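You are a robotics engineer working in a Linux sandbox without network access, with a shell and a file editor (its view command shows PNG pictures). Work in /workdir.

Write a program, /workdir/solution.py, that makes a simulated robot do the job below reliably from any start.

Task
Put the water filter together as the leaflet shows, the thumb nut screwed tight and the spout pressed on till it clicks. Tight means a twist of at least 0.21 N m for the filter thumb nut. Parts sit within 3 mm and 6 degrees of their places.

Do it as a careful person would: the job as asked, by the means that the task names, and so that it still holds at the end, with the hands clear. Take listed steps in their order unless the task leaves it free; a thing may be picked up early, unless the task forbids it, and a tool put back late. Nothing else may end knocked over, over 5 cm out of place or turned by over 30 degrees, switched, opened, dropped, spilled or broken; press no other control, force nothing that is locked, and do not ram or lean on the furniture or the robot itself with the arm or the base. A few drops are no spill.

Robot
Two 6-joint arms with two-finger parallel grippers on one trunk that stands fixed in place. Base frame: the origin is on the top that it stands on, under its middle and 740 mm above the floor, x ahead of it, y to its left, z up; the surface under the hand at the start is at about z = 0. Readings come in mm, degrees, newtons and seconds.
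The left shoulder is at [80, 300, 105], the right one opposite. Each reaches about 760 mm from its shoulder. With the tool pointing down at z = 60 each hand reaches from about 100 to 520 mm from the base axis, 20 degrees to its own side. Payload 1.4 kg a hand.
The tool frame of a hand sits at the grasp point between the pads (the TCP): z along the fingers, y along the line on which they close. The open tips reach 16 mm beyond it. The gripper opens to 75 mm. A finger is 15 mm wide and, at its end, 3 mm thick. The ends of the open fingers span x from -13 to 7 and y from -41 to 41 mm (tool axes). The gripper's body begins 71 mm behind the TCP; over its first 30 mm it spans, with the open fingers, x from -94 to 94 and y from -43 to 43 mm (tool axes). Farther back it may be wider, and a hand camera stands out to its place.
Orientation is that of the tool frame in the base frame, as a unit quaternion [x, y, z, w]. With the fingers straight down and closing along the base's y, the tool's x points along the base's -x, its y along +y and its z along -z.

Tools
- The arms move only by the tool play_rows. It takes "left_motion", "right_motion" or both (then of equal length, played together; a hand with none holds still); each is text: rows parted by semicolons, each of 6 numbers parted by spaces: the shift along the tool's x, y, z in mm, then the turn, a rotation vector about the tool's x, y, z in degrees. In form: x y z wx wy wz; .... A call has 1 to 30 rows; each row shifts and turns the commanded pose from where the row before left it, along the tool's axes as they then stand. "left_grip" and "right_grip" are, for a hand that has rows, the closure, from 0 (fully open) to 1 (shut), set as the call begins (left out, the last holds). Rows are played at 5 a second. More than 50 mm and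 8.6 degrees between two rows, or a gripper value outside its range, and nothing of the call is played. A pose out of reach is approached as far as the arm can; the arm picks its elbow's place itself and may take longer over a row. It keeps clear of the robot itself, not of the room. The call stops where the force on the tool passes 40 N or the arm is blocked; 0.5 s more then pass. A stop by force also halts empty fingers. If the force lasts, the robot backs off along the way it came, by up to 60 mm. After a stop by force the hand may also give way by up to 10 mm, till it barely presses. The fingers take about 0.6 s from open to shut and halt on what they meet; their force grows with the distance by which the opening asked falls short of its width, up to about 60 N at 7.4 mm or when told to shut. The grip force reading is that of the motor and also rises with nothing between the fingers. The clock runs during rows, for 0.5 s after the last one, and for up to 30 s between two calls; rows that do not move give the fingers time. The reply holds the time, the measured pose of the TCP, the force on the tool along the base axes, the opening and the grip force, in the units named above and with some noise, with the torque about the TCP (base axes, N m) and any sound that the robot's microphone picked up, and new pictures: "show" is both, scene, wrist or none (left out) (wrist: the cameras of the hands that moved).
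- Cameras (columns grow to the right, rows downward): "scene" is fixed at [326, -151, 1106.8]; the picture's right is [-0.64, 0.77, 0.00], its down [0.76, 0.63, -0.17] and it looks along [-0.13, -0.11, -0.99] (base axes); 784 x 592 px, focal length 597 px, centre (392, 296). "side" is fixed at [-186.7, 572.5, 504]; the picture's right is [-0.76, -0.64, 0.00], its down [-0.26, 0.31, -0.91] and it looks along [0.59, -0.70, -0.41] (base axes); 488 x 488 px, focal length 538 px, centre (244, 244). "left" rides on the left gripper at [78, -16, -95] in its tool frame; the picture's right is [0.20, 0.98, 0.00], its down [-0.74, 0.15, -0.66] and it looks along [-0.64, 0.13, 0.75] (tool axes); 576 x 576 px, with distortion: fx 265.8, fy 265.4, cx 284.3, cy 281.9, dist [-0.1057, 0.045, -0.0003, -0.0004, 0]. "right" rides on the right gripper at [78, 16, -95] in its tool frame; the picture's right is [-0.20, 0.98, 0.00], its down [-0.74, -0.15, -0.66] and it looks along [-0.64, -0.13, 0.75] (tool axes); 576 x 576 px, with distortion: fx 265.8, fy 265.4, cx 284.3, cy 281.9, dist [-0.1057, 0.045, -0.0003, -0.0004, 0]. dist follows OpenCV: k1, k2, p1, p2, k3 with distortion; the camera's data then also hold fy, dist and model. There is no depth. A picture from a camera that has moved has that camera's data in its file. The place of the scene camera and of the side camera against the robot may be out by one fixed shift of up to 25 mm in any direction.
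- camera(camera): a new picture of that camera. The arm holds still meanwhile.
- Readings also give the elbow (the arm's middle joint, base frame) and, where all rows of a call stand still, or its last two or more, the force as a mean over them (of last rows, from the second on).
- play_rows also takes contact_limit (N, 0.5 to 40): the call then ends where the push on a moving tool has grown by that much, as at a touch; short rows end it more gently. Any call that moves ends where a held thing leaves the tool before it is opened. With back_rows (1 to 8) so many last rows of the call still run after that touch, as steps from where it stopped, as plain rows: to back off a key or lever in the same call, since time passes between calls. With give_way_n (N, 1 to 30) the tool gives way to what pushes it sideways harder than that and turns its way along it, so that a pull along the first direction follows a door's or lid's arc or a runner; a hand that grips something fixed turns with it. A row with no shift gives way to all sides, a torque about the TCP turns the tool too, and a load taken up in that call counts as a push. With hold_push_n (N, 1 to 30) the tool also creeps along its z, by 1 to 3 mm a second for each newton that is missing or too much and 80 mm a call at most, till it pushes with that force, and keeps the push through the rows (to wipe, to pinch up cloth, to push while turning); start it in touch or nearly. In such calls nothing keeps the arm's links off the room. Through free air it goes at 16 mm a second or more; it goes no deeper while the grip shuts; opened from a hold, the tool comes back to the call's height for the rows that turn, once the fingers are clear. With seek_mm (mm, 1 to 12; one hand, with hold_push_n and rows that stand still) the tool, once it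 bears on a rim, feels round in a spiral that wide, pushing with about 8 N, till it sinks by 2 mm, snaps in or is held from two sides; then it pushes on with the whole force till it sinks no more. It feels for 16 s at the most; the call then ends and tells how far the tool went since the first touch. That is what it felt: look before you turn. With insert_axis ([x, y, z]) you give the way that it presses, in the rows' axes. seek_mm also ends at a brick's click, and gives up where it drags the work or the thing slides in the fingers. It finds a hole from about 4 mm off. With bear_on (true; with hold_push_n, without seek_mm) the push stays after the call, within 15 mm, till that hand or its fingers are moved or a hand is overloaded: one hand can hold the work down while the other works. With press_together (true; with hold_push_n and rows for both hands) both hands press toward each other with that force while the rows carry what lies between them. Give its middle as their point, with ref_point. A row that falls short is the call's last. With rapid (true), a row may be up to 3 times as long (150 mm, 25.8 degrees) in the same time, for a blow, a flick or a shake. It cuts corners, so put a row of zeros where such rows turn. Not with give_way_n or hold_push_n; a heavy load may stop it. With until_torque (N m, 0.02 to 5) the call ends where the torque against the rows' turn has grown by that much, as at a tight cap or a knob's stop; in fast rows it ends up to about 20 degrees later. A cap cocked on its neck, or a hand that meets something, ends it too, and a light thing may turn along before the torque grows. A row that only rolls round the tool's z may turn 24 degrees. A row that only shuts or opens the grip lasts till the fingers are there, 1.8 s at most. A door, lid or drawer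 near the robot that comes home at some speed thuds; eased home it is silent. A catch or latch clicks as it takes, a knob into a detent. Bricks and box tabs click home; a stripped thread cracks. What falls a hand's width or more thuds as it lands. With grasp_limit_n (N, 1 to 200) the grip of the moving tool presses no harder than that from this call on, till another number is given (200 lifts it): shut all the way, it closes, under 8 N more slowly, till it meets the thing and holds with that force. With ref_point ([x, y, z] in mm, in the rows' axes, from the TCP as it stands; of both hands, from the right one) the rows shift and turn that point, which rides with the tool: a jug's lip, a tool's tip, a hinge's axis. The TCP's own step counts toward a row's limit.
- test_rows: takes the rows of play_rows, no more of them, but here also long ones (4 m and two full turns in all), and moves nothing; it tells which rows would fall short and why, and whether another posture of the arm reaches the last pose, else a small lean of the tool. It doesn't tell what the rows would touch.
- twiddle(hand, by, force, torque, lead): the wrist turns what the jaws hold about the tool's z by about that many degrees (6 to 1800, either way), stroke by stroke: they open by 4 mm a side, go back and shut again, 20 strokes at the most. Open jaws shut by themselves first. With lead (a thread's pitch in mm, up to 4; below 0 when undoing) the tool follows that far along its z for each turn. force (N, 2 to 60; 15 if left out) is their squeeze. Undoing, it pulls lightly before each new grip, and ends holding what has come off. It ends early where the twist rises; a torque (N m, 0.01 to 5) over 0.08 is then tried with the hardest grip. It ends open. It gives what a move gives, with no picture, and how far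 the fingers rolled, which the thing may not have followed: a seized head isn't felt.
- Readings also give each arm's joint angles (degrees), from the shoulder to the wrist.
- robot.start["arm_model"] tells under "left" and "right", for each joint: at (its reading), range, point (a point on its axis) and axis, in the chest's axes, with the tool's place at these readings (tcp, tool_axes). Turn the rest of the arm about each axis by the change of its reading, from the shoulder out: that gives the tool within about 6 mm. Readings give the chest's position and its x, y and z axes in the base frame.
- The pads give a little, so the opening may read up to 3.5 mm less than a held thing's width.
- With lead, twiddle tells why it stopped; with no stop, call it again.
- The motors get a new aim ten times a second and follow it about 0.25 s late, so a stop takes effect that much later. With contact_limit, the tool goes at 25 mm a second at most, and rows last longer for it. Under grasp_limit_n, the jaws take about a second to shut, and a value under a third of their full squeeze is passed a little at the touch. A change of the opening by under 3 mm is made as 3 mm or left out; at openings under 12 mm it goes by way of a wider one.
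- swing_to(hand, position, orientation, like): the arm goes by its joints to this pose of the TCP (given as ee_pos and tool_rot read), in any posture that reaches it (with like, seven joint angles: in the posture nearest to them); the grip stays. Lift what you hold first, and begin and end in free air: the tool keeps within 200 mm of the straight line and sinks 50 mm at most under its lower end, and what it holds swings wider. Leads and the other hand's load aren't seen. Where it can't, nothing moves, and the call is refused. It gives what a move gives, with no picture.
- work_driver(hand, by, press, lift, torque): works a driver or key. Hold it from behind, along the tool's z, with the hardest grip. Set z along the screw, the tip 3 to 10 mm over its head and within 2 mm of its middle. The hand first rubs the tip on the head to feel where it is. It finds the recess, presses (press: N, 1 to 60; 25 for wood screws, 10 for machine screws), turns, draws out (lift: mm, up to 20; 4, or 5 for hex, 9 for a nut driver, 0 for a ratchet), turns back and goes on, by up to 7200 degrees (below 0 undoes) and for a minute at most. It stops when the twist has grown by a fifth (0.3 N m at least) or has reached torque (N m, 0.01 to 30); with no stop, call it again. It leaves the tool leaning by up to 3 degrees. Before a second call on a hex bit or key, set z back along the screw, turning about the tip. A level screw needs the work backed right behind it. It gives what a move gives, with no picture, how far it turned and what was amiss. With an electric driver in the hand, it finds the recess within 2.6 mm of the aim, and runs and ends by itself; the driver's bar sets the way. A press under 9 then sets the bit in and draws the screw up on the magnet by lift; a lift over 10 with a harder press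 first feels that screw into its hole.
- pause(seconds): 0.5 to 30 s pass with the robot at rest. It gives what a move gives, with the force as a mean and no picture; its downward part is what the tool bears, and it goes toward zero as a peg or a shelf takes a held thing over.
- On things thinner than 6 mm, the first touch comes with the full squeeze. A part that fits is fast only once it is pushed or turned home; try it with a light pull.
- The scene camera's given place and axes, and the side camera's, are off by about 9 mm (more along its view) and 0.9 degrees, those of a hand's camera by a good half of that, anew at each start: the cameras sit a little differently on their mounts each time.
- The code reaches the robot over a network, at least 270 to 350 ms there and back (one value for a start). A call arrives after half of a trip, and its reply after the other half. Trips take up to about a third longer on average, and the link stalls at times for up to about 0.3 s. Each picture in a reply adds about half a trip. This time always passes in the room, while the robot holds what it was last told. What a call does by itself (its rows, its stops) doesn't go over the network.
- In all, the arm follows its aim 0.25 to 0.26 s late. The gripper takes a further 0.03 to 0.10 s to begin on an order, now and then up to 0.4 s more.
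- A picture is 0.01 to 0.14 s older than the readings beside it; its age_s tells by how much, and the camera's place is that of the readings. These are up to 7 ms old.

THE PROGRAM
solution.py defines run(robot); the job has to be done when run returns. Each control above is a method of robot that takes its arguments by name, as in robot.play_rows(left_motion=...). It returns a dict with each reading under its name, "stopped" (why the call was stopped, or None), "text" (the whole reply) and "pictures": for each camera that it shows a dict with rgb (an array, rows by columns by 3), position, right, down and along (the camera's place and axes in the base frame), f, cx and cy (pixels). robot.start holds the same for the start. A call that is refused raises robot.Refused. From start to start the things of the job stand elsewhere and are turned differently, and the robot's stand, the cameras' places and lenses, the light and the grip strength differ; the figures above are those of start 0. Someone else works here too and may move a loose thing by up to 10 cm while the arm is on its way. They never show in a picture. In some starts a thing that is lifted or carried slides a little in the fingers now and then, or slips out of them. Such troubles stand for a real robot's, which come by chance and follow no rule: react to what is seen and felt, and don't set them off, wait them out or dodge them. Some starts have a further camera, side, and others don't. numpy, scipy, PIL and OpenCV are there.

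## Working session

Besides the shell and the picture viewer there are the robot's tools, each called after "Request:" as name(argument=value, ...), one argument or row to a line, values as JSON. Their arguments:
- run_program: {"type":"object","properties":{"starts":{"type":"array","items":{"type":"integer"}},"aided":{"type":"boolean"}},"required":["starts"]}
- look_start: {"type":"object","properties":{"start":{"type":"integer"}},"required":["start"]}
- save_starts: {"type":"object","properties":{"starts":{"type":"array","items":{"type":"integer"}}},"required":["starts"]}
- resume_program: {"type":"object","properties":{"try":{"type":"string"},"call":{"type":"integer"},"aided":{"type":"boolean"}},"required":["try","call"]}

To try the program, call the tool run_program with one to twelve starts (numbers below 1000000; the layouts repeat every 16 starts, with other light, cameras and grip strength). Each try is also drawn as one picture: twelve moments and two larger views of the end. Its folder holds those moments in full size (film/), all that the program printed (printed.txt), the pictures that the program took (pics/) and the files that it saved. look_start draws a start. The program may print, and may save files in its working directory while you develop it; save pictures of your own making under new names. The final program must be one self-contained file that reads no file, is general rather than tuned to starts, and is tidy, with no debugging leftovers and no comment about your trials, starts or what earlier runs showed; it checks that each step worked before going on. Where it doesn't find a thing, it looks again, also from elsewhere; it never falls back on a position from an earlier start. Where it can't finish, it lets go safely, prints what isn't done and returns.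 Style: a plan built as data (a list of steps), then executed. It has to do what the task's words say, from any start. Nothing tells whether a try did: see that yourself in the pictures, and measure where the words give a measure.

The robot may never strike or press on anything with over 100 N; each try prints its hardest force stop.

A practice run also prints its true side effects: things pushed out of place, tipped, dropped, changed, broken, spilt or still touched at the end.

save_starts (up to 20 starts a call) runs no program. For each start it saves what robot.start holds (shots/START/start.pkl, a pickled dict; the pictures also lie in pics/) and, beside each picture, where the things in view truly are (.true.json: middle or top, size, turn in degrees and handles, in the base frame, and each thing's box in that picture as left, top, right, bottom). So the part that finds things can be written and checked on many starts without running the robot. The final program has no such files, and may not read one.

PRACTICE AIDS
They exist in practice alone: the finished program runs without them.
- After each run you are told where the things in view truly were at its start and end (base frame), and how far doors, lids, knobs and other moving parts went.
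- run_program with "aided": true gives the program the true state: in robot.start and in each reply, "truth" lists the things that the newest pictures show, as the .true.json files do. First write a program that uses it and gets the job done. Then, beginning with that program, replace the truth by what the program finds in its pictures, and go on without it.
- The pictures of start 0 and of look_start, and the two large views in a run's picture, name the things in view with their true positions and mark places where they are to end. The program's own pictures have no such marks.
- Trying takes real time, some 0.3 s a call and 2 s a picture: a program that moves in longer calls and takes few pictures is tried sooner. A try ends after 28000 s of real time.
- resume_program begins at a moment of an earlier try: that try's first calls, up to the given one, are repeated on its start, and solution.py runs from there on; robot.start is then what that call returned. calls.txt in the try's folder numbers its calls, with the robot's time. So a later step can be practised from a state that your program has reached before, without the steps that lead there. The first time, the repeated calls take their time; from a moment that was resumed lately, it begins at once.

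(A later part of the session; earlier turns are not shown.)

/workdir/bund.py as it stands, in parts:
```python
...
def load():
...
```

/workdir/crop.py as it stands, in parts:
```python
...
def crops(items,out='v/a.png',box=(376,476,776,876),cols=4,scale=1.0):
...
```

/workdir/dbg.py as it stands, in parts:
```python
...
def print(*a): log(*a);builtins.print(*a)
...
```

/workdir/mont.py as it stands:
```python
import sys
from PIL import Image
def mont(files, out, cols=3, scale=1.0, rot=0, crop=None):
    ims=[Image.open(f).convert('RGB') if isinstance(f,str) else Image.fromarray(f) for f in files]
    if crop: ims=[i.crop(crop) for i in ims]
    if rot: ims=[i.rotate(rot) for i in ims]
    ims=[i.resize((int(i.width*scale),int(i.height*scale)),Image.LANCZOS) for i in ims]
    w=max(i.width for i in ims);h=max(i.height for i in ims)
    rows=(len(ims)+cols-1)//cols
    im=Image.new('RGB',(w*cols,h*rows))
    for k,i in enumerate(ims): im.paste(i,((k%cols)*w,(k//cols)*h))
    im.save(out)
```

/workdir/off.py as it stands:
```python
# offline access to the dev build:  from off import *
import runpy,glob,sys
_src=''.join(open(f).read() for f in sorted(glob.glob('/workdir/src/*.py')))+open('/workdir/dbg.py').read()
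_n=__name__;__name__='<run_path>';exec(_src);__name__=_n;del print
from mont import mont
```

```bash
cd /workdir && sed -n 290,560p src/h_job.py; cat src/i_plan.py
```

```text
        """Take a part to have fallen somewhere near."""
        thing.put(Pose(righted(thing.pose.axes), at_height(thing.pose.origin, 0.0)), np.zeros(6))
        thing.doubt(250.0)
        self.fitted = [other for other in self.fitted if other is not thing]

    def put_back(self):
        """Set the held part down where it was taken from."""
        cell, arm, thing = self.cell, self.arm, self.arm.held
        self.lift_off()
        goal, middle = self.source * thing.local.inverse(), thing.shape.height / 2.0 * EZ
        if cell.ease(arm, goal) < 0.0 or self.askew() and thing.shape.height < 50.0:
            goal = Pose(self.taken.axes, self.source(middle) - self.taken.axes @ thing.local(middle))
        cell.travel(arm, cell.raised(arm, goal, goal.origin[2] + 45.0))
        arm.glide(goal, 8.0, free=0.0)
        self.let_go().put(self.source, lying(2.5, 4.0 * thing.shape.turned))
        cell.rise(arm)

    def lift_off(self):
        """Raise the held part clear of its pin, if it is near that."""
        thing = self.arm.held
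        if self.astride(thing) < 40.0:
            bottom = thing.pose(thing.shape.pieces[:, :3])[:, 2].min()
            self.cell.rise(self.arm, self.arm.pose.origin[2] + self.axis(thing)[1] + 20.0 - bottom)

    def seated(self, thing, seat):
        """Look whether a part lies at its height on its pin, and not caught above it."""
        cell, arm, (x, top) = self.cell, self.arm, self.axis(thing)
        self.expect(thing, seat)
        cell.rise(arm, 210.0)
        views = [cell.look(arm)]
        for swing in (50.0, -50.0):
            if not thing.found:
                cell.hunt(self.base)
                views += filter(None, [cell.inspect(thing.pose(thing.shape.height / 2.0 * EZ), swing, arm)])
        note("seat", thing.found, "%.2f" % thing.match, self.offset(thing))
        if not thing.found:
            play = 3.0 if thing.kind in WIDE else 0.7
            places = self.base.pose(np.mgrid[-2:3, -2:3, seat:top + 2.0].reshape(3, -1).T * [play, play, 1.0] + x * EX)
            scores = likeness(views, thing.shape, thing.pose.axes, places, 0.0, 90)
            note("scan", scores.max(), self.base.pose.inverse()(places[np.argmax(scores)]))
            if scores.max() < 0.3:
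                self.lose(thing)
                raise Mishap("the %s is not on its pin" % thing.kind)
            thing.put(Pose(thing.pose.axes, places[np.argmax(scores)]), [1.0, 1.0, 1.0, 2.0, 2.0, 2.0 * thing.shape.turned], self.base)
        return abs(self.offset(thing)[2] - seat) < 3.0 and self.astride(thing) < 3.5

    # -- the steps

    def survey(self):
        cell = self.cell
        for arm in cell.arms:
            cell.rise(arm)
            cell.park(arm)
        cell.overview()
        for thing in [thing for thing in cell.unseen if thing.kind in ON_TABLE]:
            cell.hunt(thing)
        for tray in cell.all("tray"):
            for swing in (0.0, 60.0, -60.0):
                cell.inspect(tray.pose.origin, swing)
        for thing in list(cell.unseen):
            cell.hunt(thing)
        cell.inspect(self.base.pose([20.0, 0.0, 40.0]))

    def thread(self, kind, seat):
        """Put a part onto its pin and see it down to its seat."""
        thing = self.arm.held or self.part(kind)
        if thing.parent is not self.base or not self.seated(thing, seat):
            if not self.arm.held:
                self.pick(thing)
            slack = 4.0 if kind in ("sleeve", "lid", "nut", "spout") else 6.0
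            if not self.threaded(thing):
                self.carry()
                self.enter(max(self.axis(thing)[1] - 9.0, seat - 2.0), slack)
            end = seat + 3.0 if kind in ("nut", "spout") else self.lowest(seat + 1.0)
            for z in (ROD_SHOULDER - 10.0, end) if end < ROD_SHOULDER - 14.0 else (end,):
                self.slide(z, slack)
            if not self.seated(self.let_go(), seat):
                raise Mishap("the %s does not sit in its place" % kind)
        self.fitted.append(thing)

    def on_nut(self, arm, lean, angle):
        nut = self.cell.all("nut")[0]
        return pinch(attitude(bearing(self.base.pose.origin - arm.stand) + angle, lean), self.base.pose([0.0, 0.0, nut.local.origin[2] + 12.0]))

    def sweep(self):
        """The arm, its lean, and the angles between which it can turn the nut."""
        self.cell.hunt(self.base)
        choices = []
        for arm, lean in product(self.cell.arms, (12.0, 17.0, 23.0, 30.0, 38.0, 46.0)):
            ends = [next((a for a in sense * np.arange(0.0, 100.0, 4.0) if self.cell.ease(arm, self.on_nut(arm, lean, a + 4.0 * sense)) < 3.0),
                         sense * 100.0) for sense in (1.0, -1.0)]
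            choices.append((ends[0] - ends[1] - 2.0 * lean, arm, lean, *ends))
        _, arm, lean, high, low = max(choices, key=lambda choice: choice[0])
        if high - low < 40.0:
            raise Trouble("no hand can turn the nut")
        return arm, lean, high, low

    def wind_back(self, arm, lean, angle):
        """Take the open fingers round the nut to an angle, and centre them on it by sight."""
        nut, grip = self.cell.all("nut")[0], GRIPS["nut"]
        if arm is self.arm and np.linalg.norm(arm.pose(TIPS) - nut.pose([0.0, 0.0, 12.0])) < 9.0:
            now = wrap(bearing(-arm.pose.axes[:, 0]) - bearing(self.base.pose.origin - arm.stand))
            angles = np.r_[np.linspace(now, angle, int(abs(angle - now) / 17.0) + 2)[1:-1], angle - 5.0, angle - 1.5, angle]
            arm.follow([arm.aim(self.on_nut(arm, lean, a)) for a in angles], rapid=True, free=0.0)
        else:
            self.approach(nut, arm, nut.pose.inverse() * self.on_nut(arm, lean, angle))
        nut.loosen([0.1, 0.1, 0.5, 0.1, 0.1, 0.0])
        self.base.loosen(lying(0.8, 2.0))
        self.cell.look(arm)
        miss = np.linalg.norm(arm.pose(TIPS) - self.on_nut(arm, lean, angle)(TIPS))
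        note("nut", nut.found, nut.local.origin, "miss %.1f" % miss, "base", self.base.pose.origin[:2], "%.1f" % bearing(self.base.pose.axes[:, 0]))
        if self.base.doubted or miss > (grip.open - grip.width) / 2.0:
            raise Mishap("the nut is not between the fingers")
        if miss > 1.2:
            arm.glide(arm.trimmed(self.on_nut(arm, lean, angle), TIPS))

    def wind(self, arm, lean, angles, push, **options):
        """Turn the gripped nut through some angles, bearing down on it; gives the twist that is read."""
        whole = arm.follow([arm.bearing_down(arm.aim(self.on_nut(arm, lean, a)), push) for a in angles], rest=2, free=0.0, **options)
        note("wind", "%.0f" % angles[-1], "T %.2f" % arm.torque[2], "F", arm.force, "gap", arm.gap, "off", self.base.pose.inverse()(arm.pose(TIPS)))
        if arm.gap < GRIPS["nut"].width - 6.0:
            raise Mishap("the nut has left the fingers")
        return arm.torque[2] if whole else np.inf

    def idle(self):
        """The twist that is read while the nut runs free: the wrist's own friction."""
        return np.median(self.idle_twists or [0.1])

    def run_down(self):
        """Turn the nut with a light grip, stroke by stroke, till it is about to bear on the lid."""
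        arm, lean, high, low = self.sweep()
        note("sweep", arm.name, lean, high, low)
        angles = np.linspace(high, low, int((high - low) / 15.0) + 2)[1:]
        for _ in range(int(4000.0 / (high - low))):
            self.wind_back(arm, lean, high)
            left = self.cell.all("nut")[0].local.origin[2] - NUT_SEAT
            if left < 1.2:
                return
            twist = self.wind(arm, lean, angles, 1.5, wait=3, grip=0.0, grasp_limit_n=12.0, rapid=True, until_torque=0.25)
            arm.grip(GRIPS["nut"].open, rows=2)
            if left < 2.5 and twist > self.idle() + 0.1:
                return
            self.idle_twists.append(min(twist, 0.2))
        raise Trouble("the nut does not go down")

    def tighten(self):
        """Turn the nut on in small steps till the twist is well over what is asked; bearing down keeps the base still."""
        (arm, lean, high, low), push = self.sweep(), 12.0
        for _ in range(int(1000.0 / (high - low)) + 1):
            self.wind_back(arm, lean, high)
            arm.grip(0.0, grasp_limit_n=45.0)
            angle, twist, stiff = high, 0.0, 0.0
            while angle > low + 6.0 and twist < TWIST and stiff < 60.0:
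                step = min(24.0 if twist < 0.15 and angle < high else 12.0, angle - low)
                angle -= step
                twist = self.wind(arm, lean, angle + step * np.array([0.6, 0.2, 0.0]), push) - self.idle()
                stiff = stiff + step if twist >= 0.15 else 0.0
            self.wind(arm, lean, [angle + 1.0], 0.0)
            arm.grip(GRIPS["nut"].open)
            if twist >= TWIST or stiff >= 60.0 and twist >= TWIST - 0.04:
                self.cell.rise(arm)
                return
            push = min(push + 5.0 * (stiff >= 60.0), 22.0)
        raise Trouble("the nut does not get tight")

    def aim_spout(self):
        """Turn the spout on its nipple till a look shows it pointing about outward; end holding it there."""
        cell, spout = self.cell, self.cell.all("spout")[0]
        for _ in range(5):
            cell.hunt(self.base)
            yaw, choices = bearing(spout.local.axes[:, 0]), []
            for arm, (rank, hold), share in product(cell.arms, enumerate(spout_holds((12.0, 6.0, 18.0, 26.0))), (1.0, 0.6)):
                poses = [self.base.pose * Pose(turn(EZ, yaw * (1.0 - k)), spout.local.origin) for k in (0.0, share / 2.0, share)]
                merit = self.stance(spout, arm, hold, [(0.0, poses)])[0]
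                choices.append((min(merit, 5.0) - 0.3 * rank * (merit > 0.0) - 4.0 * (share < 1.0), arm, hold, share))
            merit, arm, hold, share = max(choices, key=lambda choice: choice[0])
            note("spout yaw %.1f" % yaw, arm.name, share, merit, bearing(hold.axes[:, 2]), np.degrees(np.arccos(-hold.axes[2, 2])))
            self.approach(spout, arm, hold)
            self.seize(spout, hold)
            self.watch()
            for _ in range(2):
                self.turn_spout(yaw * (1.0 - share))
            if share == 1.0 and abs(yaw) < 12.0:
                return
            if not self.seated(self.let_go(), SPOUT_SEAT + 1.0):
                raise Mishap("the spout has come off its nipple")
        raise Trouble("the spout cannot be turned outward")

    def turn_spout(self, yaw):
        arm, spout = self.arm, self.arm.held
        pose = self.base.pose.inverse() * spout.pose
        now = bearing(pose.axes[:, 0])
        if abs(now - yaw) > 1.2:
            yaws = np.r_[np.linspace(now, yaw, int(abs(now - yaw) / 5.0) + 2)[1:], yaw]
            arm.follow([arm.aim(self.over(pose.origin[2], axes=self.base.pose.axes @ turn(EZ, a))) for a in yaws], free=0.0)
            self.base.loosen(lying(0.5, 0.7))
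            self.watch()
        note("turned", self.offset(spout), "%.1f" % bearing((self.base.pose.inverse() * spout.pose).axes[:, 0]), np.degrees(spout.pose.axes[:2, 2]), arm.force)

    def clicked(self):
        return any("snap" in arm.heard for arm in self.cell.arms)

    def press_spout(self):
        """Press the spout down harder and harder till it clicks, and see that it points outward."""
        spout = self.cell.all("spout")[0]
        if self.arm.held:
            self.expect(self.let_go(), SPOUT_SEAT + 1.0)
        if spout.parent is not self.base:
            self.thread("spout", SPOUT_SEAT + 1.0)
        if not self.clicked():
            self.aim_spout()
            arm = self.arm
            rest = arm.q + arm.bias
            for force in np.arange(8.0, 45.0, 5.0):
                if not self.clicked() and arm.force[2] < 33.0:
                    arm.send(arm.spaced([arm.bearing_down(rest, force)]) + [arm.bearing_down(rest, force)] * 3)
                    note("press", force, arm.force, arm.torque, self.offset(spout), arm.heard)
            arm.send(arm.spaced([rest]) + [rest])
            self.let_go()
        if not self.seated(spout, SPOUT_SEAT) or not self.clicked():
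            raise Mishap("the spout has not clicked home")
        note("spout", spout.found, self.offset(spout), bearing(spout.local.axes[:, 0]))
        if abs(bearing(spout.local.axes[:, 0])) > 6.0:
            raise Trouble("the spout does not point outward")

    def withdraw(self):
        for arm in self.cell.arms:
            self.cell.park(arm)

    # -- when things go wrong

    def regroup(self):
        """Get the hand into free air after a mishap, with what it still holds properly."""
        arm, thing = self.arm, self.arm.held
        if thing and not self.holding():
            arm.held = None
            if self.astride(thing) < 20.0:
                self.expect(thing, self.offset(thing)[2])
            else:
                self.lose(thing)
        if not arm.held:
            arm.grip(min(arm.gap + 16.0, OPEN))
            self.cell.rise(arm)
        elif self.askew():
            self.put_back()
        elif not self.threaded(thing):
            self.lift_off()
            self.cell.rise(arm)

    def leave_off(self):
        """Let go safely and take the hands out of the way."""
        if self.holding() and not self.threaded(self.arm.held):
            self.put_back()
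        self.arm.grip(min(self.arm.gap + 16.0, OPEN))
        self.arm.held = None
        self.cell.rise(self.arm)
        self.withdraw()


# ---------------------------------------------------------------- the plan

PLAN = [
    ("find the parts", Job.survey, ()),
    ("fit the seal ring", Job.thread, ("ring", 22.0)),
    ("fit the first strainer disc", Job.thread, ("disc", 22.0)),
    ("fit the carbon cartridge", Job.thread, ("carbon cartridge", 29.0)),
    ("fit the second strainer disc", Job.thread, ("disc", 59.0)),
    ("fit the resin cartridge", Job.thread, ("resin cartridge", 66.0)),
    ("fit the third strainer disc", Job.thread, ("disc", 96.0)),
    ("fit the mineral cartridge", Job.thread, ("mineral cartridge", 103.0)),
    ("fit the sleeve", Job.thread, ("sleeve", 26.0)),
    ("fit the lid", Job.thread, ("lid", 136.0)),
    ("set the thumb nut on the rod", Job.thread, ("nut", NUT_START)),
    ("run the thumb nut down", Job.run_down, ()),
    ("screw the thumb nut tight", Job.tighten, ()),
    ("set the spout on its nipple", Job.thread, ("spout", SPOUT_SEAT + 1.0)),
    ("press the spout on", Job.press_spout, ()),
    ("take the hands clear", Job.withdraw, ()),
]
ATTEMPTS = 6


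def carry_out(job, label, action, arguments):
    """Do one step, starting it anew after a mishap."""
    for attempt in range(ATTEMPTS):
        try:
            if attempt:
                job.regroup()
            return action(job, *arguments)
        except Mishap as mishap:
            print("%s: %s" % (label, mishap))
    raise Trouble("it went wrong %d times" % ATTEMPTS)


def run(robot):
    job = Job(Cell(robot))
    for done, step in enumerate(PLAN):
        try:
            carry_out(job, *step)
        except (Trouble, robot.Refused) as trouble:
            print("Stopped: %s. Not done: %s." % (trouble, "; ".join(label for label, _, _ in PLAN[done:])))
            with suppress(Trouble, robot.Refused):
                job.leave_off()
            return
    print("The water filter is assembled.")
```

```bash
cd /workdir && cat dbg.py mock.py ed.py
```

```text
# ---- development harness
import pickle, os, time
np.set_printoptions(suppress=True, linewidth=220, precision=1)
KIND={'filter base':'base','seal ring':'ring','strainer disc':'disc','filter sleeve':'sleeve','filter lid':'lid','filter thumb nut':'nut','filter spout':'spout','cartridge tray':'tray','housing tray':'tray'}
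DBG=dict(n=0,truth=[],calls=0)
import builtins
def log(*a):
    with open('log.txt','a') as f: builtins.print(*a,file=f)
def print(*a): log(*a);builtins.print(*a)
def truth_pose(t):
    R=turn(EZ,t['yaw']);o=at_height(t['centre'],t['foot_top_z'][0])
    if t['name']=='filter base': o=o-R@[19.8,0,0]
    if t['name']=='filter spout': o=o-R@[17.7,0,0]
    return Pose(R,o)
def truth_of(thing):
    c=[t for t in DBG['truth'] if KIND.get(t['name'],t['name'])==thing.kind and 'foot_top_z' in t]
    return min(c,key=lambda t:np.linalg.norm(truth_pose(t).origin-thing.pose.origin)) if c else None
class Spy:
    def __init__(self,robot): DBG['truth']=robot.start.get('truth') or []; self.r=robot; self.start=robot.start; self.Refused=robot.Refused
    def __getattr__(self,k):
        if k.startswith('__') or k=='r': raise AttributeError(k)
        f=getattr(self.r,k)
        def g(**kw):
            rep=f(**kw);DBG['calls']+=1
            if rep.get('truth'):
                new=rep['truth'];names=[t['name'] for t in new]
                DBG['truth']=new+[t for t in DBG['truth'] if t['name'] not in names or ('disc' in t['name'] and names.count(t['name'])<3 and min(np.linalg.norm(np.subtract(t['centre'],u['centre'])) for u in new if 'disc' in u['name'])>3 )]
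            odd=[str(v)[:150] for kk,v in rep.items() if k!='test_rows' and v and ('reach' in kk or 'sound' in kk or 'heard' in kk or kk=='stopped')]
            if odd: (log if 'torque grew' in odd[0] or odd==['snap'] else print)('  !',DBG['calls'],k,odd)
            DBG['last']=rep
            return rep
        return g
    def __getstate__(self): return {'x':1}
    def __setstate__(self,s): pass
def snap(cell,view,tag):
    im=(255*(view.rgb/255)**0.75).astype(np.uint8);im=cv2.resize(im,None,fx=2,fy=2,interpolation=cv2.INTER_CUBIC)
    for l in outlines(view,cell.things,cell.things):
        o,w=view.nearest_edges(l.pixels,l.along,l.normals,1,l.thing.shape.gains)
        for p,g in zip(l.pixels,(w>.3)&(np.abs(o)<1)): cv2.circle(im,(int((p[0]+.25)*16),int((p[1]+.25)*16)),8,(0,255,0) if g else (255,0,255),-1,cv2.LINE_AA,3)
    if view.camera is not cell.scene: im=im[::-1,::-1]
    cv2.imwrite('o%03d_%s.jpg'%(DBG['n'],tag),im[...,::-1],[1,88]);DBG['n']+=1
_look=Cell.look
def look(self,arm,*a,**k):
    b=arm.pose;v=_look(self,arm,*a,**k)
    log('   look',DBG['n'],'c%d'%DBG['calls'],arm.name[0],'jump',arm.pose.minus(b),' '.join('%s%.0f'%(t.kind[:2] if t.found else t.kind[:2].upper(),t.match*10) for t in self.things if t.shown>.25))
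    pickle.dump((dict(rgb=v.rgb,f=v.focal[0],fy=v.focal[1],cx=v.centre[0]+.5,cy=v.centre[1]+.5,dist=v.radial),v.eye.axes,v.eye.origin,v.open>.5,[(t.kind,t.pose.axes,t.pose.origin,t.found) for t in self.things],DBG['truth']),open('v%03d.pkl'%DBG['n'],'wb'))
    snap(self,v,arm.name[0]);return v
Cell.look=look
def report(cell,rel=None):
    out=[]
    for t in cell.things:
        tt=truth_of(t)
        if tt: out.append('%s%s'%(t.kind[:3],t.pose.origin-truth_pose(tt).origin))
    log('   est-true',' '.join(out))
def _module():
    import sys,types
    m=types.ModuleType('sol');m.__dict__.update({k:v for k,v in globals().items() if not k.startswith('__')});sys.modules['sol']=m
    for k,v in list(globals().items()):
        if isinstance(v,type) and v.__module__=='<run_path>': v.__module__='sol'
def save(obj,name):
    _module()
    pickle.dump((obj,dict(DBG,last=None)),open(name+'.pkl','wb'));log('saved',name,'at call',DBG['calls'])
def load(path,robot):
    _module()
    obj,d=pickle.load(open('/workdir/runs/'+path+'.pkl','rb'));DBG.update(d)
    cell=getattr(obj,'cell',obj)
    for t in cell.things: t.shape=SHAPES[t.kind]
    for o in [cell]+cell.arms: o.robot=robot
    return obj
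def note(*a): log('  ',*a)
def note_offset(job,arm,tag=''):
    t=arm.held;b=job.base;cell=job.cell
    J=t.jacobian()[:3]-levered(b.jacobian(),t.pose.origin-b.pose.origin)[:3]
    R=turn(EZ,arm.q[0]).T
    log('   to',tag,'c%d'%DBG['calls'],np.round(R@(t.pose.origin-b.pose.origin),1),'sd',np.sqrt(np.diag(R@J@cell.belief.cover@J.T@R.T)),'tilt',R[:2,:2]@np.degrees(t.pose.axes[:2,2]),'F',R@arm.force)
_send=Arm.send
def send(self,commands,*a,**k):
    ok=_send(self,commands,*a,**k)
    with open('joints.pkl','ab') as f: pickle.dump((self.name,DBG['calls'],ok,np.array(commands[-1]),self.q.copy(),self.force,self.torque),f)
    return ok
Arm.send=send
# logic-only mock: python3 mock.py RUN/pN FROM faultrate seeds...
exec(open("/workdir/off.py").read().replace("from mont import mont",""))
import traceback,os
os.chdir('/tmp');log=lambda *a:None
class Refused(Exception): pass
PIC=pickle.load(open('/workdir/shots/0/start.pkl','rb'))['pictures']
class Fake:
    Refused=Refused
    def bind(s,job,rate,seed):
        s.job,s.rate,s.rng,s.n,s.turned=job,rate,np.random.default_rng(seed),0,0.
        s.st={a.name:dict(cmd=Kinematics.forward(a.command),q=a.q.copy(),gap=a.gap,arm=a) for a in job.cell.arms}
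    def fault(s,k=1): return s.rng.random()<s.rate*k
    def camera(s,camera): return dict(pictures=PIC)
    def play_rows(s,**k):
        s.n+=1;rep=dict(stopped=None,pictures=dict(PIC),time=s.n)
        if s.n>3000: raise RuntimeError('endless')
        for n,t in s.st.items():
            a=t['arm'];F=np.zeros(3);T=np.array([0,0,.1])
            if n+'_motion' in k:
                rows=np.array([r.split() for r in k[n+'_motion'].split(';')],float);m=3 if k.get('rapid') else 1
                if len(rows)>30 or np.linalg.norm(rows[:,:3],axis=1).max()>50*m or np.linalg.norm(rows[:,3:],axis=1).max()>8.6*m or not np.isfinite(rows).all(): raise RuntimeError('refused %s'%rows)
                q0=t['q'].copy()
                for r in rows:
                    t['cmd']=t['cmd']*Pose(turn(r[3:],1),r[:3]);c=Kinematics.inverse(t['cmd']);b=Arm.BAND+Arm.BAND_PER_LOAD*abs(Kinematics.loads(c))
                    if Kinematics.margin(c)<-1 and c[2]>30 or c[2]<16: print('  beyond limit',np.round(c))
                    t['q']=np.clip(t['q'],c-b,c+b)
                t['q']+=s.rng.normal(size=6)*.1*(abs(t['q']-q0)>.1)
                if n+'_grip' in k:
                    w=OPEN*(1-k[n+'_grip']);tip=a.pose(TIPS)
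                    near=min((x for x in s.job.cell.things if x.kind in GRIPS),key=lambda x:min(np.linalg.norm(x.pose(h(TIPS))-tip) for h in GRIPS[x.kind].holds))
                    t['gap']=w if w>1 else (0 if s.fault() else GRIPS[near.kind].width-1)
                    if 'until_torque' in k:
                        s.turned+=130;near.local=Pose(near.local.axes,at_height(near.local.origin,max(159.3-s.turned/360*1.35,152)))
                if s.turned>1500 and abs(t['gap']-30)<.1 and 'until_torque' not in k: s.turned+=15;T[2]+=max(s.turned-2000,0)*.0037
                if a.held and s.fault(.3): t['gap']=0;rep['stopped']='held thing left'
                elif s.fault(.1): rep['stopped']='force'
                if a.held and a.held.kind=='spout' and len(rows)==4 and s.rng.random()<.3: rep['heard']='snap'
            p=Kinematics.forward(t['q'])
            rep.update({n+'_tool_rot':Rotation.from_matrix(p.axes).as_quat(),n+'_ee_pos':p.origin+a.stand,n+'_finger_gap':t['gap'],n+'_ft_force':F,n+'_torque':T})
        if rep['stopped']:
            for t in s.st.values(): t['cmd']=Kinematics.forward(t['q'])
        return rep
def absorb(belief,view,things,others):
    for t in things:
        t.shown=float(view.shows(t.pose.origin[None])[0]);t.found=bool(t.shown) and not R.fault(.5);t.match=.9*t.found
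        if t.kind!='fingers' and isinstance(t.parent,Arm) and R.fault(.3): t.local=t.local.nudged(R.rng.normal(size=6)*[3,0,3,0,15,0])
def gather(self,view):
    for t in self.things:
        if t.doubted and R.rng.random()<.5:
            t.doubted=False
            if t.kind!='tray': t.put(Pose(t.pose.axes,t.pose.origin+np.r_[R.rng.normal(size=2)*15,0]),lying(1))
Cell.gather=gather;Cell.look=_look;Arm.send=_send
def note(*a):
    if os.environ.get('V'): print('  ',*a)
def note_offset(*a): pass
for seed in map(int,sys.argv[4:]):
    R=Fake();job=load(sys.argv[1],R);R.bind(job,float(sys.argv[3]),seed);t0=time.time()
    try:
        try:
            for k in range(int(sys.argv[2]),len(PLAN)): carry_out(job,*PLAN[k])
            print(seed,'DONE',R.n,'%.0fs'%(time.time()-t0))
        except Trouble as e:
            print(seed,'STOPPED',k,e)
            with suppress(Trouble): job.leave_off()
    except Exception: print(seed,traceback.format_exc()[-900:])
def sub(path,*pairs):
    s=open(path).read()
    for a,b in pairs:
        assert s.count(a)==1,(path,s.count(a),a)
        s=s.replace(a,b)
    open(path,'w').write(s)
def cut(path,start,end,new):
    s=open(path).read()
    assert s.count(start)==1,(path,s.count(start),start)
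    i=s.index(start);j=s.index(end,i+1) if end else len(s)
    open(path,'w').write(s[:i]+new+s[j:])
```

```bash
cd /workdir && ls runs | tail -15 && cat off.py crop.py && for s in 14 15 2 9; do echo == $s; awk '/== step 11/,/== step 13/' runs/029_start$s/log.txt | grep -v "look" | awk '/sweep|== step 12/{p=1} p' | awk '/sweep/{print} /== step 12/{p=1} p' | cut -c1-170 | head -40; done
```

```text
028_start3
028_start4
028_start5
028_start6
028_start8
029_start10
029_start11
029_start12
029_start13
029_start14
029_start15
029_start2
029_start4
029_start6
029_start9
# offline access to the dev build:  from off import *
import runpy,glob,sys
_src=''.join(open(f).read() for f in sorted(glob.glob('/workdir/src/*.py')))+open('/workdir/dbg.py').read()
_n=__name__;__name__='<run_path>';exec(_src);__name__=_n;del print
from mont import mont
import sys,glob,cv2,numpy as np
def crops(items,out='v/a.png',box=(376,476,776,876),cols=4,scale=1.0):
    ims=[]
    for run,n in items:
        p=glob.glob('/workdir/runs/%s/o%03d_*.jpg'%(run,n))[0]
        im=cv2.imread(p)[box[1]:box[3],box[0]:box[2]]
        im=cv2.resize(im,None,fx=scale,fy=scale,interpolation=cv2.INTER_CUBIC if scale>1 else cv2.INTER_AREA)
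        cv2.putText(im,'%s %d'%(run,n),(4,16),0,.5,(0,0,255),1);ims.append(im)
    while len(ims)%cols: ims.append(ims[0]*0)
    cv2.imwrite(out,np.vstack([np.hstack(ims[i:i+cols]) for i in range(0,len(ims),cols)]))
== 14
   sweep right 17.0 60.0 -64.0
== step 12 screw the thumb nut tight call 299 t 799 cpu 57
   nut True [  0.2   0.3 152.9] miss 7.2 base [ 265.9 -190.3] -0.8
   wind 52 T 0.11 F [ 1.7  1.9 13.6] gap 31.0 off [  0.4   0.6 163.4]
   wind 28 T 0.06 F [ 2.  -1.1 12.7] gap 30.8 off [  0.6   0.8 163.2]
   wind 4 T 0.07 F [ 2.5  0.  13.2] gap 30.8 off [  0.8   0.3 163.2]
   wind -20 T 0.09 F [-2.9 -1.6  8.2] gap 30.8 off [  0.8   0.2 162.9]
   wind -44 T 0.10 F [-2.6 -3.1  7. ] gap 30.8 off [  0.8   0.2 163. ]
   wind -64 T 0.01 F [-3.2 -1.5  8. ] gap 30.8 off [  0.8  -0.1 163. ]
   wind -63 T -0.11 F [ 1.2  0.  -0.5] gap 30.8 off [  0.6   0.1 163.5]
   nut True [  0.1   0.2 152.4] miss 1.3 base [ 265.9 -190.5] -1.0
   wind 52 T 0.07 F [-0.4  1.3 12.3] gap 30.2 off [ -0.1  -0.3 163.3]
   wind 28 T 0.09 F [ 1.2  2.7 13.1] gap 30.2 off [ -0.2   0.  163. ]
   wind 4 T 0.21 F [ 1.8  2.7 13.7] gap 30.2 off [ -0.4   0.1 163. ]
   wind -20 T 0.27 F [-3.1 -3.3  8.3] gap 30.2 off [ -0.6   0.4 163.2]
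   wind -32 T 0.30 F [-3.1 -1.3  9.3] gap 29.8 off [ -0.8   0.1 162.9]
   wind -44 T 0.36 F [-2.6 -1.   7.6] gap 30.0 off [ -0.9   0.7 162.7]
   wind -56 T 0.41 F [-3.1 -2.4  6.9] gap 30.0 off [ -0.8   0.8 162.5]
   wind -55 T 0.19 F [3.5 3.  4.2] gap 30.0 off [ -0.7   0.7 162.8]
  ! 324 play_rows ["row 1 (row 1: the arm can't take that pose from this posture; short by 0.0 mm and 3.0 degrees)"]
screw the thumb nut tight: the right arm was stopped (row 1 (row 1: the arm can't take that pose from this posture; short by 0.0 mm and 3.0 degrees))
   at [ 0.9  0.5 -0.7 -0.3  0.8 -4.6]
   nut True [ -0.2   0.3 152.1] miss 1.1 base [ 266.2 -189.9] -1.1
   wind 52 T 0.39 F [ 3.3 -1.4 11. ] gap 29.8 off [ -0.4   0.7 162.6]
   wind 40 T 0.48 F [ 2.5  1.9 13.7] gap 29.8 off [ -0.3   0.3 162.4]
   wind 41 T 0.17 F [-0.6  0.8 -5.1] gap 29.8 off [ -0.5   0.2 163.2]
saved p12 at call 339
== step 13 set the spout on its nipple call 339 t 885 cpu 60
== 15
   sweep left 23.0 60.0 -60.0
== step 12 screw the thumb nut tight call 336 t 942 cpu 72
   nut True [  0.3  -0.4 152.9] miss 2.0 base [338.7  69.8] 16.3
   wind 52 T 0.11 F [-0.9 -3.5 13.8] gap 30.8 off [ -0.1  -0.3 164.7]
   wind 28 T 0.13 F [ 0.  -1.5 12.6] gap 30.8 off [ -0.5  -0.9 164.3]
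   wind 4 T 0.11 F [ 0.1 -1.9 13.7] gap 30.8 off [ -0.7  -0.8 164.3]
   wind -20 T 0.11 F [-4.3  1.6  9.6] gap 30.8 off [ -0.9  -1.3 164.1]
   wind -44 T 0.08 F [-3.   1.5  9.6] gap 30.8 off [ -0.9  -1.2 164.1]
   wind -64 T 0.11 F [-4.8  1.8  8.9] gap 30.8 off [ -1.2  -1.2 164.1]
   wind -63 T -0.09 F [ 4.8 -3.5  3.2] gap 30.8 off [ -1.   -0.9 164.8]
   nut True [  0.4  -0.4 152.4] miss 1.7 base [338.7  69.4] 16.4
   wind 52 T 0.09 F [ 0.  -2.4 11.1] gap 29.6 off [ -0.3  -0.5 164. ]
   wind 28 T 0.14 F [ 1.  -1.8 12. ] gap 29.6 off [ -0.3  -0.6 163.9]
   wind 4 T 0.08 F [ 1.9 -2.2 12.5] gap 29.6 off [ -0.4  -0.4 163.4]
   wind -20 T 0.12 F [-5.1  2.3  9. ] gap 29.6 off [ -0.7  -0.6 163.4]
   wind -44 T 0.15 F [-4.5  2.9  9.9] gap 29.6 off [ -0.9  -0.8 163.3]
   wind -64 T 0.16 F [-5.1  2.9  8.1] gap 29.6 off [ -1.2  -1.  163.3]
   wind -63 T 0.00 F [ 4.4 -1.6  2.7] gap 29.6 off [ -1.4  -1.2 164.3]
  ! 360 play_rows ["row 1 (row 1: the arm can't take that pose from this posture; short by 0.0 mm and 3.0 degrees)"]
screw the thumb nut tight: the left arm was stopped (row 1 (row 1: the arm can't take that pose from this posture; short by 0.0 mm and 3.0 degrees))
   at [-0.4 -0.   0.3  1.5  0.3 -4.3]
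   nut True [  0.3  -0.5 151.9] miss 1.2 base [339.6  70. ] 16.5
   wind 52 T 0.19 F [ 1.8 -5.7 12.8] gap 30.8 off [ -2.   -1.1 163.4]
   wind 28 T 0.30 F [ 1.7 -4.1 12.3] gap 30.8 off [ -1.8  -1.  162.9]
   wind 16 T 0.33 F [ 0.7 -3.4 13. ] gap 30.8 off [ -1.6  -1.  162.8]
   wind 4 T 0.31 F [ 0.  -3.6 12. ] gap 30.0 off [ -1.8  -1.  162.2]
   wind -8 T 0.37 F [-5.3  0.9  9.3] gap 30.0 off [ -1.9  -1.3 162.2]
   wind -7 T 0.17 F [ 1.5 -5.5  1.1] gap 29.8 off [ -0.6  -0.4 163.1]
  ! 377 play_rows ["row 1 (row 1: the arm can't take that pose from this posture; short by 0.0 mm and 3.0 degrees)"]
screw the thumb nut tight: the left arm was stopped (row 1 (row 1: the arm can't take that pose from this posture; short by 0.0 mm and 3.0 degrees))
   at [-0.1  0.7  1.   0.5  0.8 -5.5]
   nut True [  0.2  -0.4 151.6] miss 1.7 base [339.8  70.6] 16.0
   wind 52 T 0.41 F [-0.8 -3.7 13.3] gap 30.2 off [ -0.3  -1.  163.6]
   wind 40 T 0.49 F [-0.5 -4.3 12.3] gap 30.4 off [ -0.5  -1.1 163.4]
   wind 41 T 0.23 F [-5.7  3.7  0. ] gap 30.2 off [ -0.1  -0.9 164.6]
saved p12 at call 392
== step 13 set the spout on its nipple call 392 t 1067 cpu 77
== 2
   sweep right 12.0 68.0 -68.0
== step 12 screw the thumb nut tight call 294 t 783 cpu 53
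   nut True [  0.8  -0.2 153. ] miss 1.1 base [ 282.2 -179.4] -24.1
   wind 64 T 0.31 F [ 1.5  0.5 11.9] gap 30.6 off [  0.2   0.5 164.9]
   wind 52 T 0.33 F [ 1.2  2.  13.7] gap 30.0 off [  0.2   0.4 164.5]
   wind 40 T 0.35 F [ 0.3  2.8 11. ] gap 30.0 off [  0.4   0.7 164.4]
   wind 28 T 0.47 F [ 2.8  1.6 12.6] gap 30.0 off [  0.8   0.5 164.5]
   wind 29 T 0.22 F [-3.6 -1.2 -0.3] gap 30.0 off [  0.6   0.7 164.9]
saved p12 at call 304
== step 13 set the spout on its nipple call 304 t 804 cpu 54
== 9
   sweep right 12.0 68.0 -68.0
== step 12 screw the thumb nut tight call 312 t 871 cpu 67
   nut True [  0.1  -0.5 153.1] miss 1.5 base [ 297.6 -252.5] 82.1
   wind 64 T 0.07 F [ 1.7 -0.3 10.7] gap 30.4 off [  0.7  -0.7 163.5]
   wind 40 T 0.08 F [ 4.2  1.  11.9] gap 30.3 off [  1.3  -0.5 163.4]
   wind 16 T 0.07 F [ 4.3  0.9 13.2] gap 30.3 off [  1.2  -1.  163.2]
   wind -8 T 0.09 F [-1.6  1.7 13.1] gap 30.3 off [  0.7   0.  162.4]
   wind -32 T 0.09 F [-3.1 -0.6  5.5] gap 30.3 off [  0.4  -0.8 162.7]
   wind -56 T 0.07 F [-1.1  0.1  6.6] gap 30.3 off [  0.3  -0.3 162.7]
   wind -76 T 0.04 F [-3.8 -3.2  6. ] gap 30.1 off [  0.1  -0.2 162.4]
   wind -75 T -0.05 F [ 2.7  0.  -1.9] gap 30.1 off [  0.2  -1.5 163.8]
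   nut True [  0.1  -0.6 152.7] miss 2.4 base [ 298.2 -252.6] 82.3
   wind 64 T 0.08 F [ 3.5  0.  13.5] gap 31.0 off [  1.   -0.5 164.4]
   wind 40 T 0.09 F [ 2.   2.4 11.4] gap 31.0 off [  1.1  -0.5 164.2]
   wind 16 T 0.03 F [ 2.1  0.1 12.5] gap 30.9 off [  0.7  -0.6 163.9]
   wind -8 T 0.09 F [-1.9  0.4 14.4] gap 30.9 off [  0.5  -0.4 163. ]
   wind -32 T 0.21 F [-2.7  0.4  8.7] gap 30.9 off [  0.1  -0.3 164. ]
   wind -56 T 0.23 F [-4.4 -0.7  6.5] gap 30.9 off [ -0.3  -0.4 163.6]
   wind -76 T 0.28 F [-2.9 -1.5  6. ] gap 29.8 off [ -0.2   0.5 163.1]
   wind -75 T 0.04 F [3.3 0.9 1.2] gap 29.8 off [  0.1  -0.6 164.1]
   nut True [ -0.   -0.6 151.8] miss 1.2 base [ 297.8 -252.5] 81.9
   wind 64 T 0.23 F [ 3.8  0.4 13.4] gap 30.0 off [  1.1  -0.5 162.8]
   wind 40 T 0.42 F [ 1.6  1.1 11.5] gap 29.8 off [  1.1  -0.6 162.3]
   wind 41 T 0.14 F [-4.6  2.   0.4] gap 29.8 off [  0.7  -1.5 163.3]
saved p12 at call 347
== step 13 set the spout on its nipple call 347 t 949 cpu 70
```

```bash
cd /workdir && cat > t21.py <<'E'
import pickle,sys,numpy as np
np.set_printoptions(suppress=True,precision=1,linewidth=200)
run,lo,hi=sys.argv[1],int(sys.argv[2]),int(sys.argv[3])
f=open('runs/%s/joints.pkl'%run,'rb')
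while 1:
    try: n,c,ok,cmd,q,F,T=pickle.load(f)
    except EOFError: break
    if lo<=c<=hi: print(n[0],c,ok,cmd,q,cmd-q)
E
python3 t21.py 029_start14 319 326; python3 t21.py 029_start15 356 361;python3 t21.py 029_start15 374 378; grep -n "^ *32[2-5]" runs/029_start14/calls.txt | cut -c1-400; ls runs/029_start14 | grep -v "^[ov][0-9]"
```

```text
r 319 True [ 26.2  -5.4 100.6  79.9  -5.7 -17.5] [ 27.2  -7.7  99.8  78.9  -5.  -15.8] [-1.   2.2  0.8  1.  -0.7 -1.8]
r 320 True [ 26.   -5.2 100.3  80.9  -8.  -29.2] [ 26.9  -7.3  99.5  80.   -6.9 -26.6] [-0.8  2.1  0.9  0.9 -1.1 -2.6]
r 321 True [ 25.9  -4.9 100.   82.4 -10.  -40.9] [ 26.7  -7.1  99.3  81.3  -8.8 -38.3] [-0.8  2.2  0.7  1.1 -1.3 -2.6]
r 322 True [ 25.7  -4.6  99.6  84.2 -11.7 -52.8] [ 26.5  -6.5  98.7  83.2 -10.4 -49.9] [-0.8  1.9  0.9  1.  -1.3 -2.9]
r 323 True [ 25.7  -8.4  99.8  82.  -11.6 -51.8] [ 26.5  -6.9  99.   83.  -10.5 -50.4] [-0.8 -1.5  0.8 -1.  -1.1 -1.3]
r 325 True [ 26.6  -6.8  98.9  83.1 -10.4 -50.3] [ 26.6  -6.8  98.9  83.1 -10.4 -50.3] [ 0.1 -0.   0.   0.  -0.  -0.1]
r 326 True [ 25.5 -15.3  92.5  82.6  -8.5 -49.1] [ 24.4 -14.2  93.1  83.2  -9.2 -48.6] [ 1.  -1.  -0.6 -0.6  0.7 -0.6]
l 356 True [-35.1  14.6  83.2  70.5 -12.  -21.5] [-35.7  10.3  82.8  68.1 -11.8 -19.8] [ 0.7  4.3  0.5  2.4 -0.2 -1.7]
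l 357 True [-33.4  18.   78.4  77.2 -20.1 -46.6] [-34.1  13.9  77.8  75.4 -20.  -44.3] [ 0.7  4.1  0.6  1.8 -0.1 -2.3]
l 358 True [-32.5  22.6  72.   85.8 -24.4 -68.3] [-33.3  18.7  71.2  84.7 -24.5 -65.9] [ 0.8  3.9  0.8  1.1  0.  -2.4]
l 359 True [-33.1  16.7  72.7  82.9 -22.9 -67.2] [-33.4  18.2  71.5  84.4 -24.5 -66. ] [ 0.3 -1.6  1.2 -1.5  1.6 -1.2]
l 361 True [-33.4  18.4  71.3  84.6 -24.7 -66. ] [-33.3  18.4  71.3  84.6 -24.7 -66.1] [-0. -0.  0. -0.  0.  0.]
l 374 True [-37.   10.8  87.4  66.2  -2.1   2.8] [-37.8   8.9  84.7  65.6  -1.5   5.4] [ 0.8  1.9  2.7  0.6 -0.7 -2.6]
l 375 True [-36.   13.6  84.9  68.8  -7.1  -9.3] [-36.7  10.   83.3  67.1  -6.5  -6.1] [ 0.8  3.6  1.6  1.7 -0.6 -3.2]
l 376 True [-36.1   8.1  84.7  65.4  -5.3  -8.2] [-36.5   9.7  83.5  66.8  -6.7  -6.8] [ 0.4 -1.6  1.1 -1.4  1.4 -1.4]
l 378 True [-36.5   9.6  83.5  66.8  -6.8  -7. ] [-36.5   9.6  83.5  66.8  -6.8  -7. ] [0. 0. 0. 0. 0. 0.]
322:322 847.9 s play_rows
323:323 849.3 s play_rows
324:324 851.0 s play_rows
325:325 853.1 s play_rows
calls.txt
film.png
joints.pkl
log.txt
p0.pkl
p1.pkl
p10.pkl
p11.pkl
p12.pkl
p13.pkl
p14.pkl
p15.pkl
p2.pkl
p3.pkl
p4.pkl
p5.pkl
p6.pkl
p7.pkl
p8.pkl
p9.pkl
printed.txt
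solution.py
```

```bash
cd /workdir && for s in 4 11; do echo == $s; awk '/== step 8/,/== step 9/' runs/029_start$s/log.txt | cut -c1-150 | head -60; done; cat runs/029_start*/printed.txt | cut -c1-150
```

```text
== 4
== step 8 fit the sleeve call 176 t 474 cpu 41
   choose sleeve right [-17.2 -17.2 -17.2 -17.2  -1.1   6.4   7.    6.5]
   look 59 c178 r jump [ 0. -0. -0. -0. -0. -0.] SL6
fit the sleeve: the sleeve is not where it was
   look 60 c184 l jump [ 3.7  3.3  1.3  0.5 -0.2 -0.4] tr10 li9 nu9 sl6 sp9
   choose sleeve right [-16.9 -16.9 -16.9 -16.9  -1.1   6.4   7.    6.5]
   look 61 c188 r jump [-0.  -0.1 -0.2 -0.   0.  -0. ] sl7
   look 62 c190 r jump [ 0.1 -0.5 -0.8 -0.1  0.1 -0. ] tr10 sl7
   at [-0.7 -1.1 -0.3  0.3 -0.3  0.3]
   gap 55.7
   look 63 c194 r jump [-0.2 -0.3 -0.7 -0.1  0.1 -0. ] tr10 SL5
   slid? False 0.52 -> 0.53 [ 3.   0.  -4.5  0.   0.  -0. ]
   in hand [-0.4  0.   0.1  0.1  0.5  0.1] [0.4 0.9]
   look 64 c196 r jump [ 0.1 -0.1  0.1 -0.  -0.  -0. ] SL5 mi8
   slid? True 0.48 -> 0.66 [-3.3  0.2 -7.7  0.4 -4.9 -0.4]
   to 172.0 c197 [ -2.5  -0.4 170.9] sd [2.1 1.6 0.8] tilt [1.2 0.3] F [ 1.3 -0.1  3.3]
   look 65 c198 r jump [ 0.  -0.2  0.1 -0.  -0.  -0. ] SL4 mi8
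   slid? True 0.44 -> 0.61 [-1.9  0.2 -1.3  0.5 -0.6 -0.6]
   to settled c200 [ -0.8  -0.7 168.7] sd [2.3 1.6 0.9] tilt [0.2 0.3] F [1.5 0.1 2.3]
   to 155.0 c201 [ -1.7  -1.1 155.5] sd [2.3 1.6 0.9] tilt [0.3 0.3] F [1.4 0.1 2.6]
   look 66 c202 r jump [ 0.1 -0.1  0.2 -0.  -0.  -0. ] SL5 tr10 mi8
   slid? True 0.47 -> 0.60 [-5.3  0.1 -7.4  0.4 -7.7 -0.3]
   to 124.0 c203 [ -1.6  -0.6 124.8] sd [2.5 1.6 0.9] tilt [0.  0.1] F [1.4 1.4 2. ]
   to 39.0 c204 [ 1.7 -0.8 40.5] sd [2.5 1.7 1. ] tilt [-0.5 -0.1] F [2.4 1.3 1.8]
   look 67 c207 r jump [ 0.6  0.2  1.2 -0.  -0.4  0.1] sl7 tr10 di9 mi8 re10
   seat True 0.70 [-0.8 -0.1 26.1]
saved p8 at call 207
== step 9 fit the lid call 207 t 562 cpu 45
== 11
== step 8 fit the sleeve call 169 t 430 cpu 32
   choose sleeve right [-17.2 -17.2 -17.2 -17.2 -16.8 -16.8   7.    6.5]
   look 56 c171 r jump [ 0.8 -0.6 -0.3 -0.1  0.  -0.1] sl9
   look 57 c173 r jump [ 0.6 -0.5 -0.3 -0.   0.  -0.1] tr8 SL5
fit the sleeve: the sleeve is not where it was
   look 58 c179 l jump [-1.  -2.8  5.   0.1 -1.8  0. ] tr9 li10 sl9 sp7
   choose sleeve right [-16.8 -16.8 -16.8 -16.8 -16.8 -16.8   7.    6.5]
   look 59 c183 r jump [ 0.6 -0.5 -0.1 -0.  -0.  -0.1] sl9
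   look 60 c185 r jump [ 0.1 -0.1 -0.2 -0.1 -0.  -0. ] tr9 SL5
fit the sleeve: the sleeve is not where it was
   look 61 c191 l jump [-0.9 -0.7  0.3  0.   0.   0.1] tr9 li9 sl9 sp7
   choose sleeve right [-16.8 -16.8 -16.8 -16.8 -16.8 -16.8   7.    6.5]
   look 62 c195 r jump [ 0.3 -0.2  0.1  0.  -0.  -0. ] sl9
   look 63 c197 r jump [-0.3  0.1 -0.3 -0.   0.1  0. ] tr9 sl5
   at [ 1.3  0.4  1.5 -2.1  1.   1. ]
   gap 55.6
   look 64 c201 r jump [-0.9 -0.  -1.2 -0.2  0.2  0.1] tr9 sl6
   slid? True 0.57 -> 0.80 [-1.1 -0.2  1.7 -0.1  0.5  0.2]
   in hand [-5.8  0.6 -0.6  0.4 -3.   1. ] [-1.1 -2.3]
   look 65 c203 r jump [ 0.1 -0.4 -0.1 -0.1  0.  -0.1] mi9 sl5
   slid? True 0.48 -> 0.79 [ 1.3 -0.   0.2  0.   0.9  0. ]
   to 172.0 c204 [ -2.6   0.1 171.1] sd [1.1 0.5 0.6] tilt [2.2 0.1] F [2.3 0.4 1.7]
   look 66 c205 r jump [ 0.2 -0.   0.1 -0.  -0.  -0. ] mi9 re8 sl8
   to settled c208 [ -1.   -0.1 169.1] sd [1.  0.5 0.6] tilt [0.4 0.1] F [ 0.5  0.2 -1.3]
   to 155.0 c209 [ -1.   -0.1 155.4] sd [1.  0.5 0.6] tilt [1.3 0.1] F [2.1 0.7 1.8]
   look 67 c210 r jump [-0.  0. -0.  0.  0.  0.] mi8 re8 di7 sl7
   to 124.0 c211 [ -0.9  -0.2 123.2] sd [1.  0.4 0.6] tilt [0.3 0.1] F [ 3.5 -0.1  3.3]
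   to 27.0 c212 [-2.3 -0.3 27.2] sd [1.1 0.5 0.7] tilt [1.6 0. ] F [-0.9 -0.8  0.8]
   look 68 c215 r jump [ 0.2  0.1  0.2  0.  -0.1  0. ] mi6 re8 di9 sl7
   seat True 0.69 [ 0.5 -0.2 26.1]
saved p8 at call 215
== step 9 fit the lid call 215 t 561 cpu 37
DONE t 1024
fit the sleeve: the sleeve is not where it was
fit the sleeve: the sleeve is not where it was
DONE t 1087
DONE t 1054
  ! 155 play_rows ['stopped in row 6 (right hand): the held thing left the tool; the commanded pose is now the measured one']
fit the mineral cartridge: the right arm was stopped (stopped in row 6 (right hand): the held thing left the tool; the commanded pose is now the measu
DONE t 1093
  ! 324 play_rows ["row 1 (row 1: the arm can't take that pose from this posture; short by 0.0 mm and 3.0 degrees)"]
screw the thumb nut tight: the right arm was stopped (row 1 (row 1: the arm can't take that pose from this posture; short by 0.0 mm and 3.0 degrees))
DONE t 1030
  ! 360 play_rows ["row 1 (row 1: the arm can't take that pose from this posture; short by 0.0 mm and 3.0 degrees)"]
screw the thumb nut tight: the left arm was stopped (row 1 (row 1: the arm can't take that pose from this posture; short by 0.0 mm and 3.0 degrees))
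  ! 377 play_rows ["row 1 (row 1: the arm can't take that pose from this posture; short by 0.0 mm and 3.0 degrees)"]
screw the thumb nut tight: the left arm was stopped (row 1 (row 1: the arm can't take that pose from this posture; short by 0.0 mm and 3.0 degrees))
  ! 405 play_rows ['stopped in row 5 (left hand): the held thing left the tool; the commanded pose is now the measured one']
set the spout on its nipple: the left arm was stopped (stopped in row 5 (left hand): the held thing left the tool; the commanded pose is now the measu
STOPPED 13 Trouble('the spout is nowhere to be seen')
DONE t 967
fit the sleeve: the sleeve is not where it was
DONE t 1105
DONE t 1005
DONE t 1114
```

```bash
cd /workdir && python3 -c "
from crop import *
crops([('029_start11',57),('029_start4',59),('029_start4',63),('029_start4',65)],box=(176,176,976,976),cols=2,scale=0.8)"; ls runs/029_start4/v*.pkl | wc -l; ls runs/029_start11/v*.pkl | wc -l
```

```text
26
108
```

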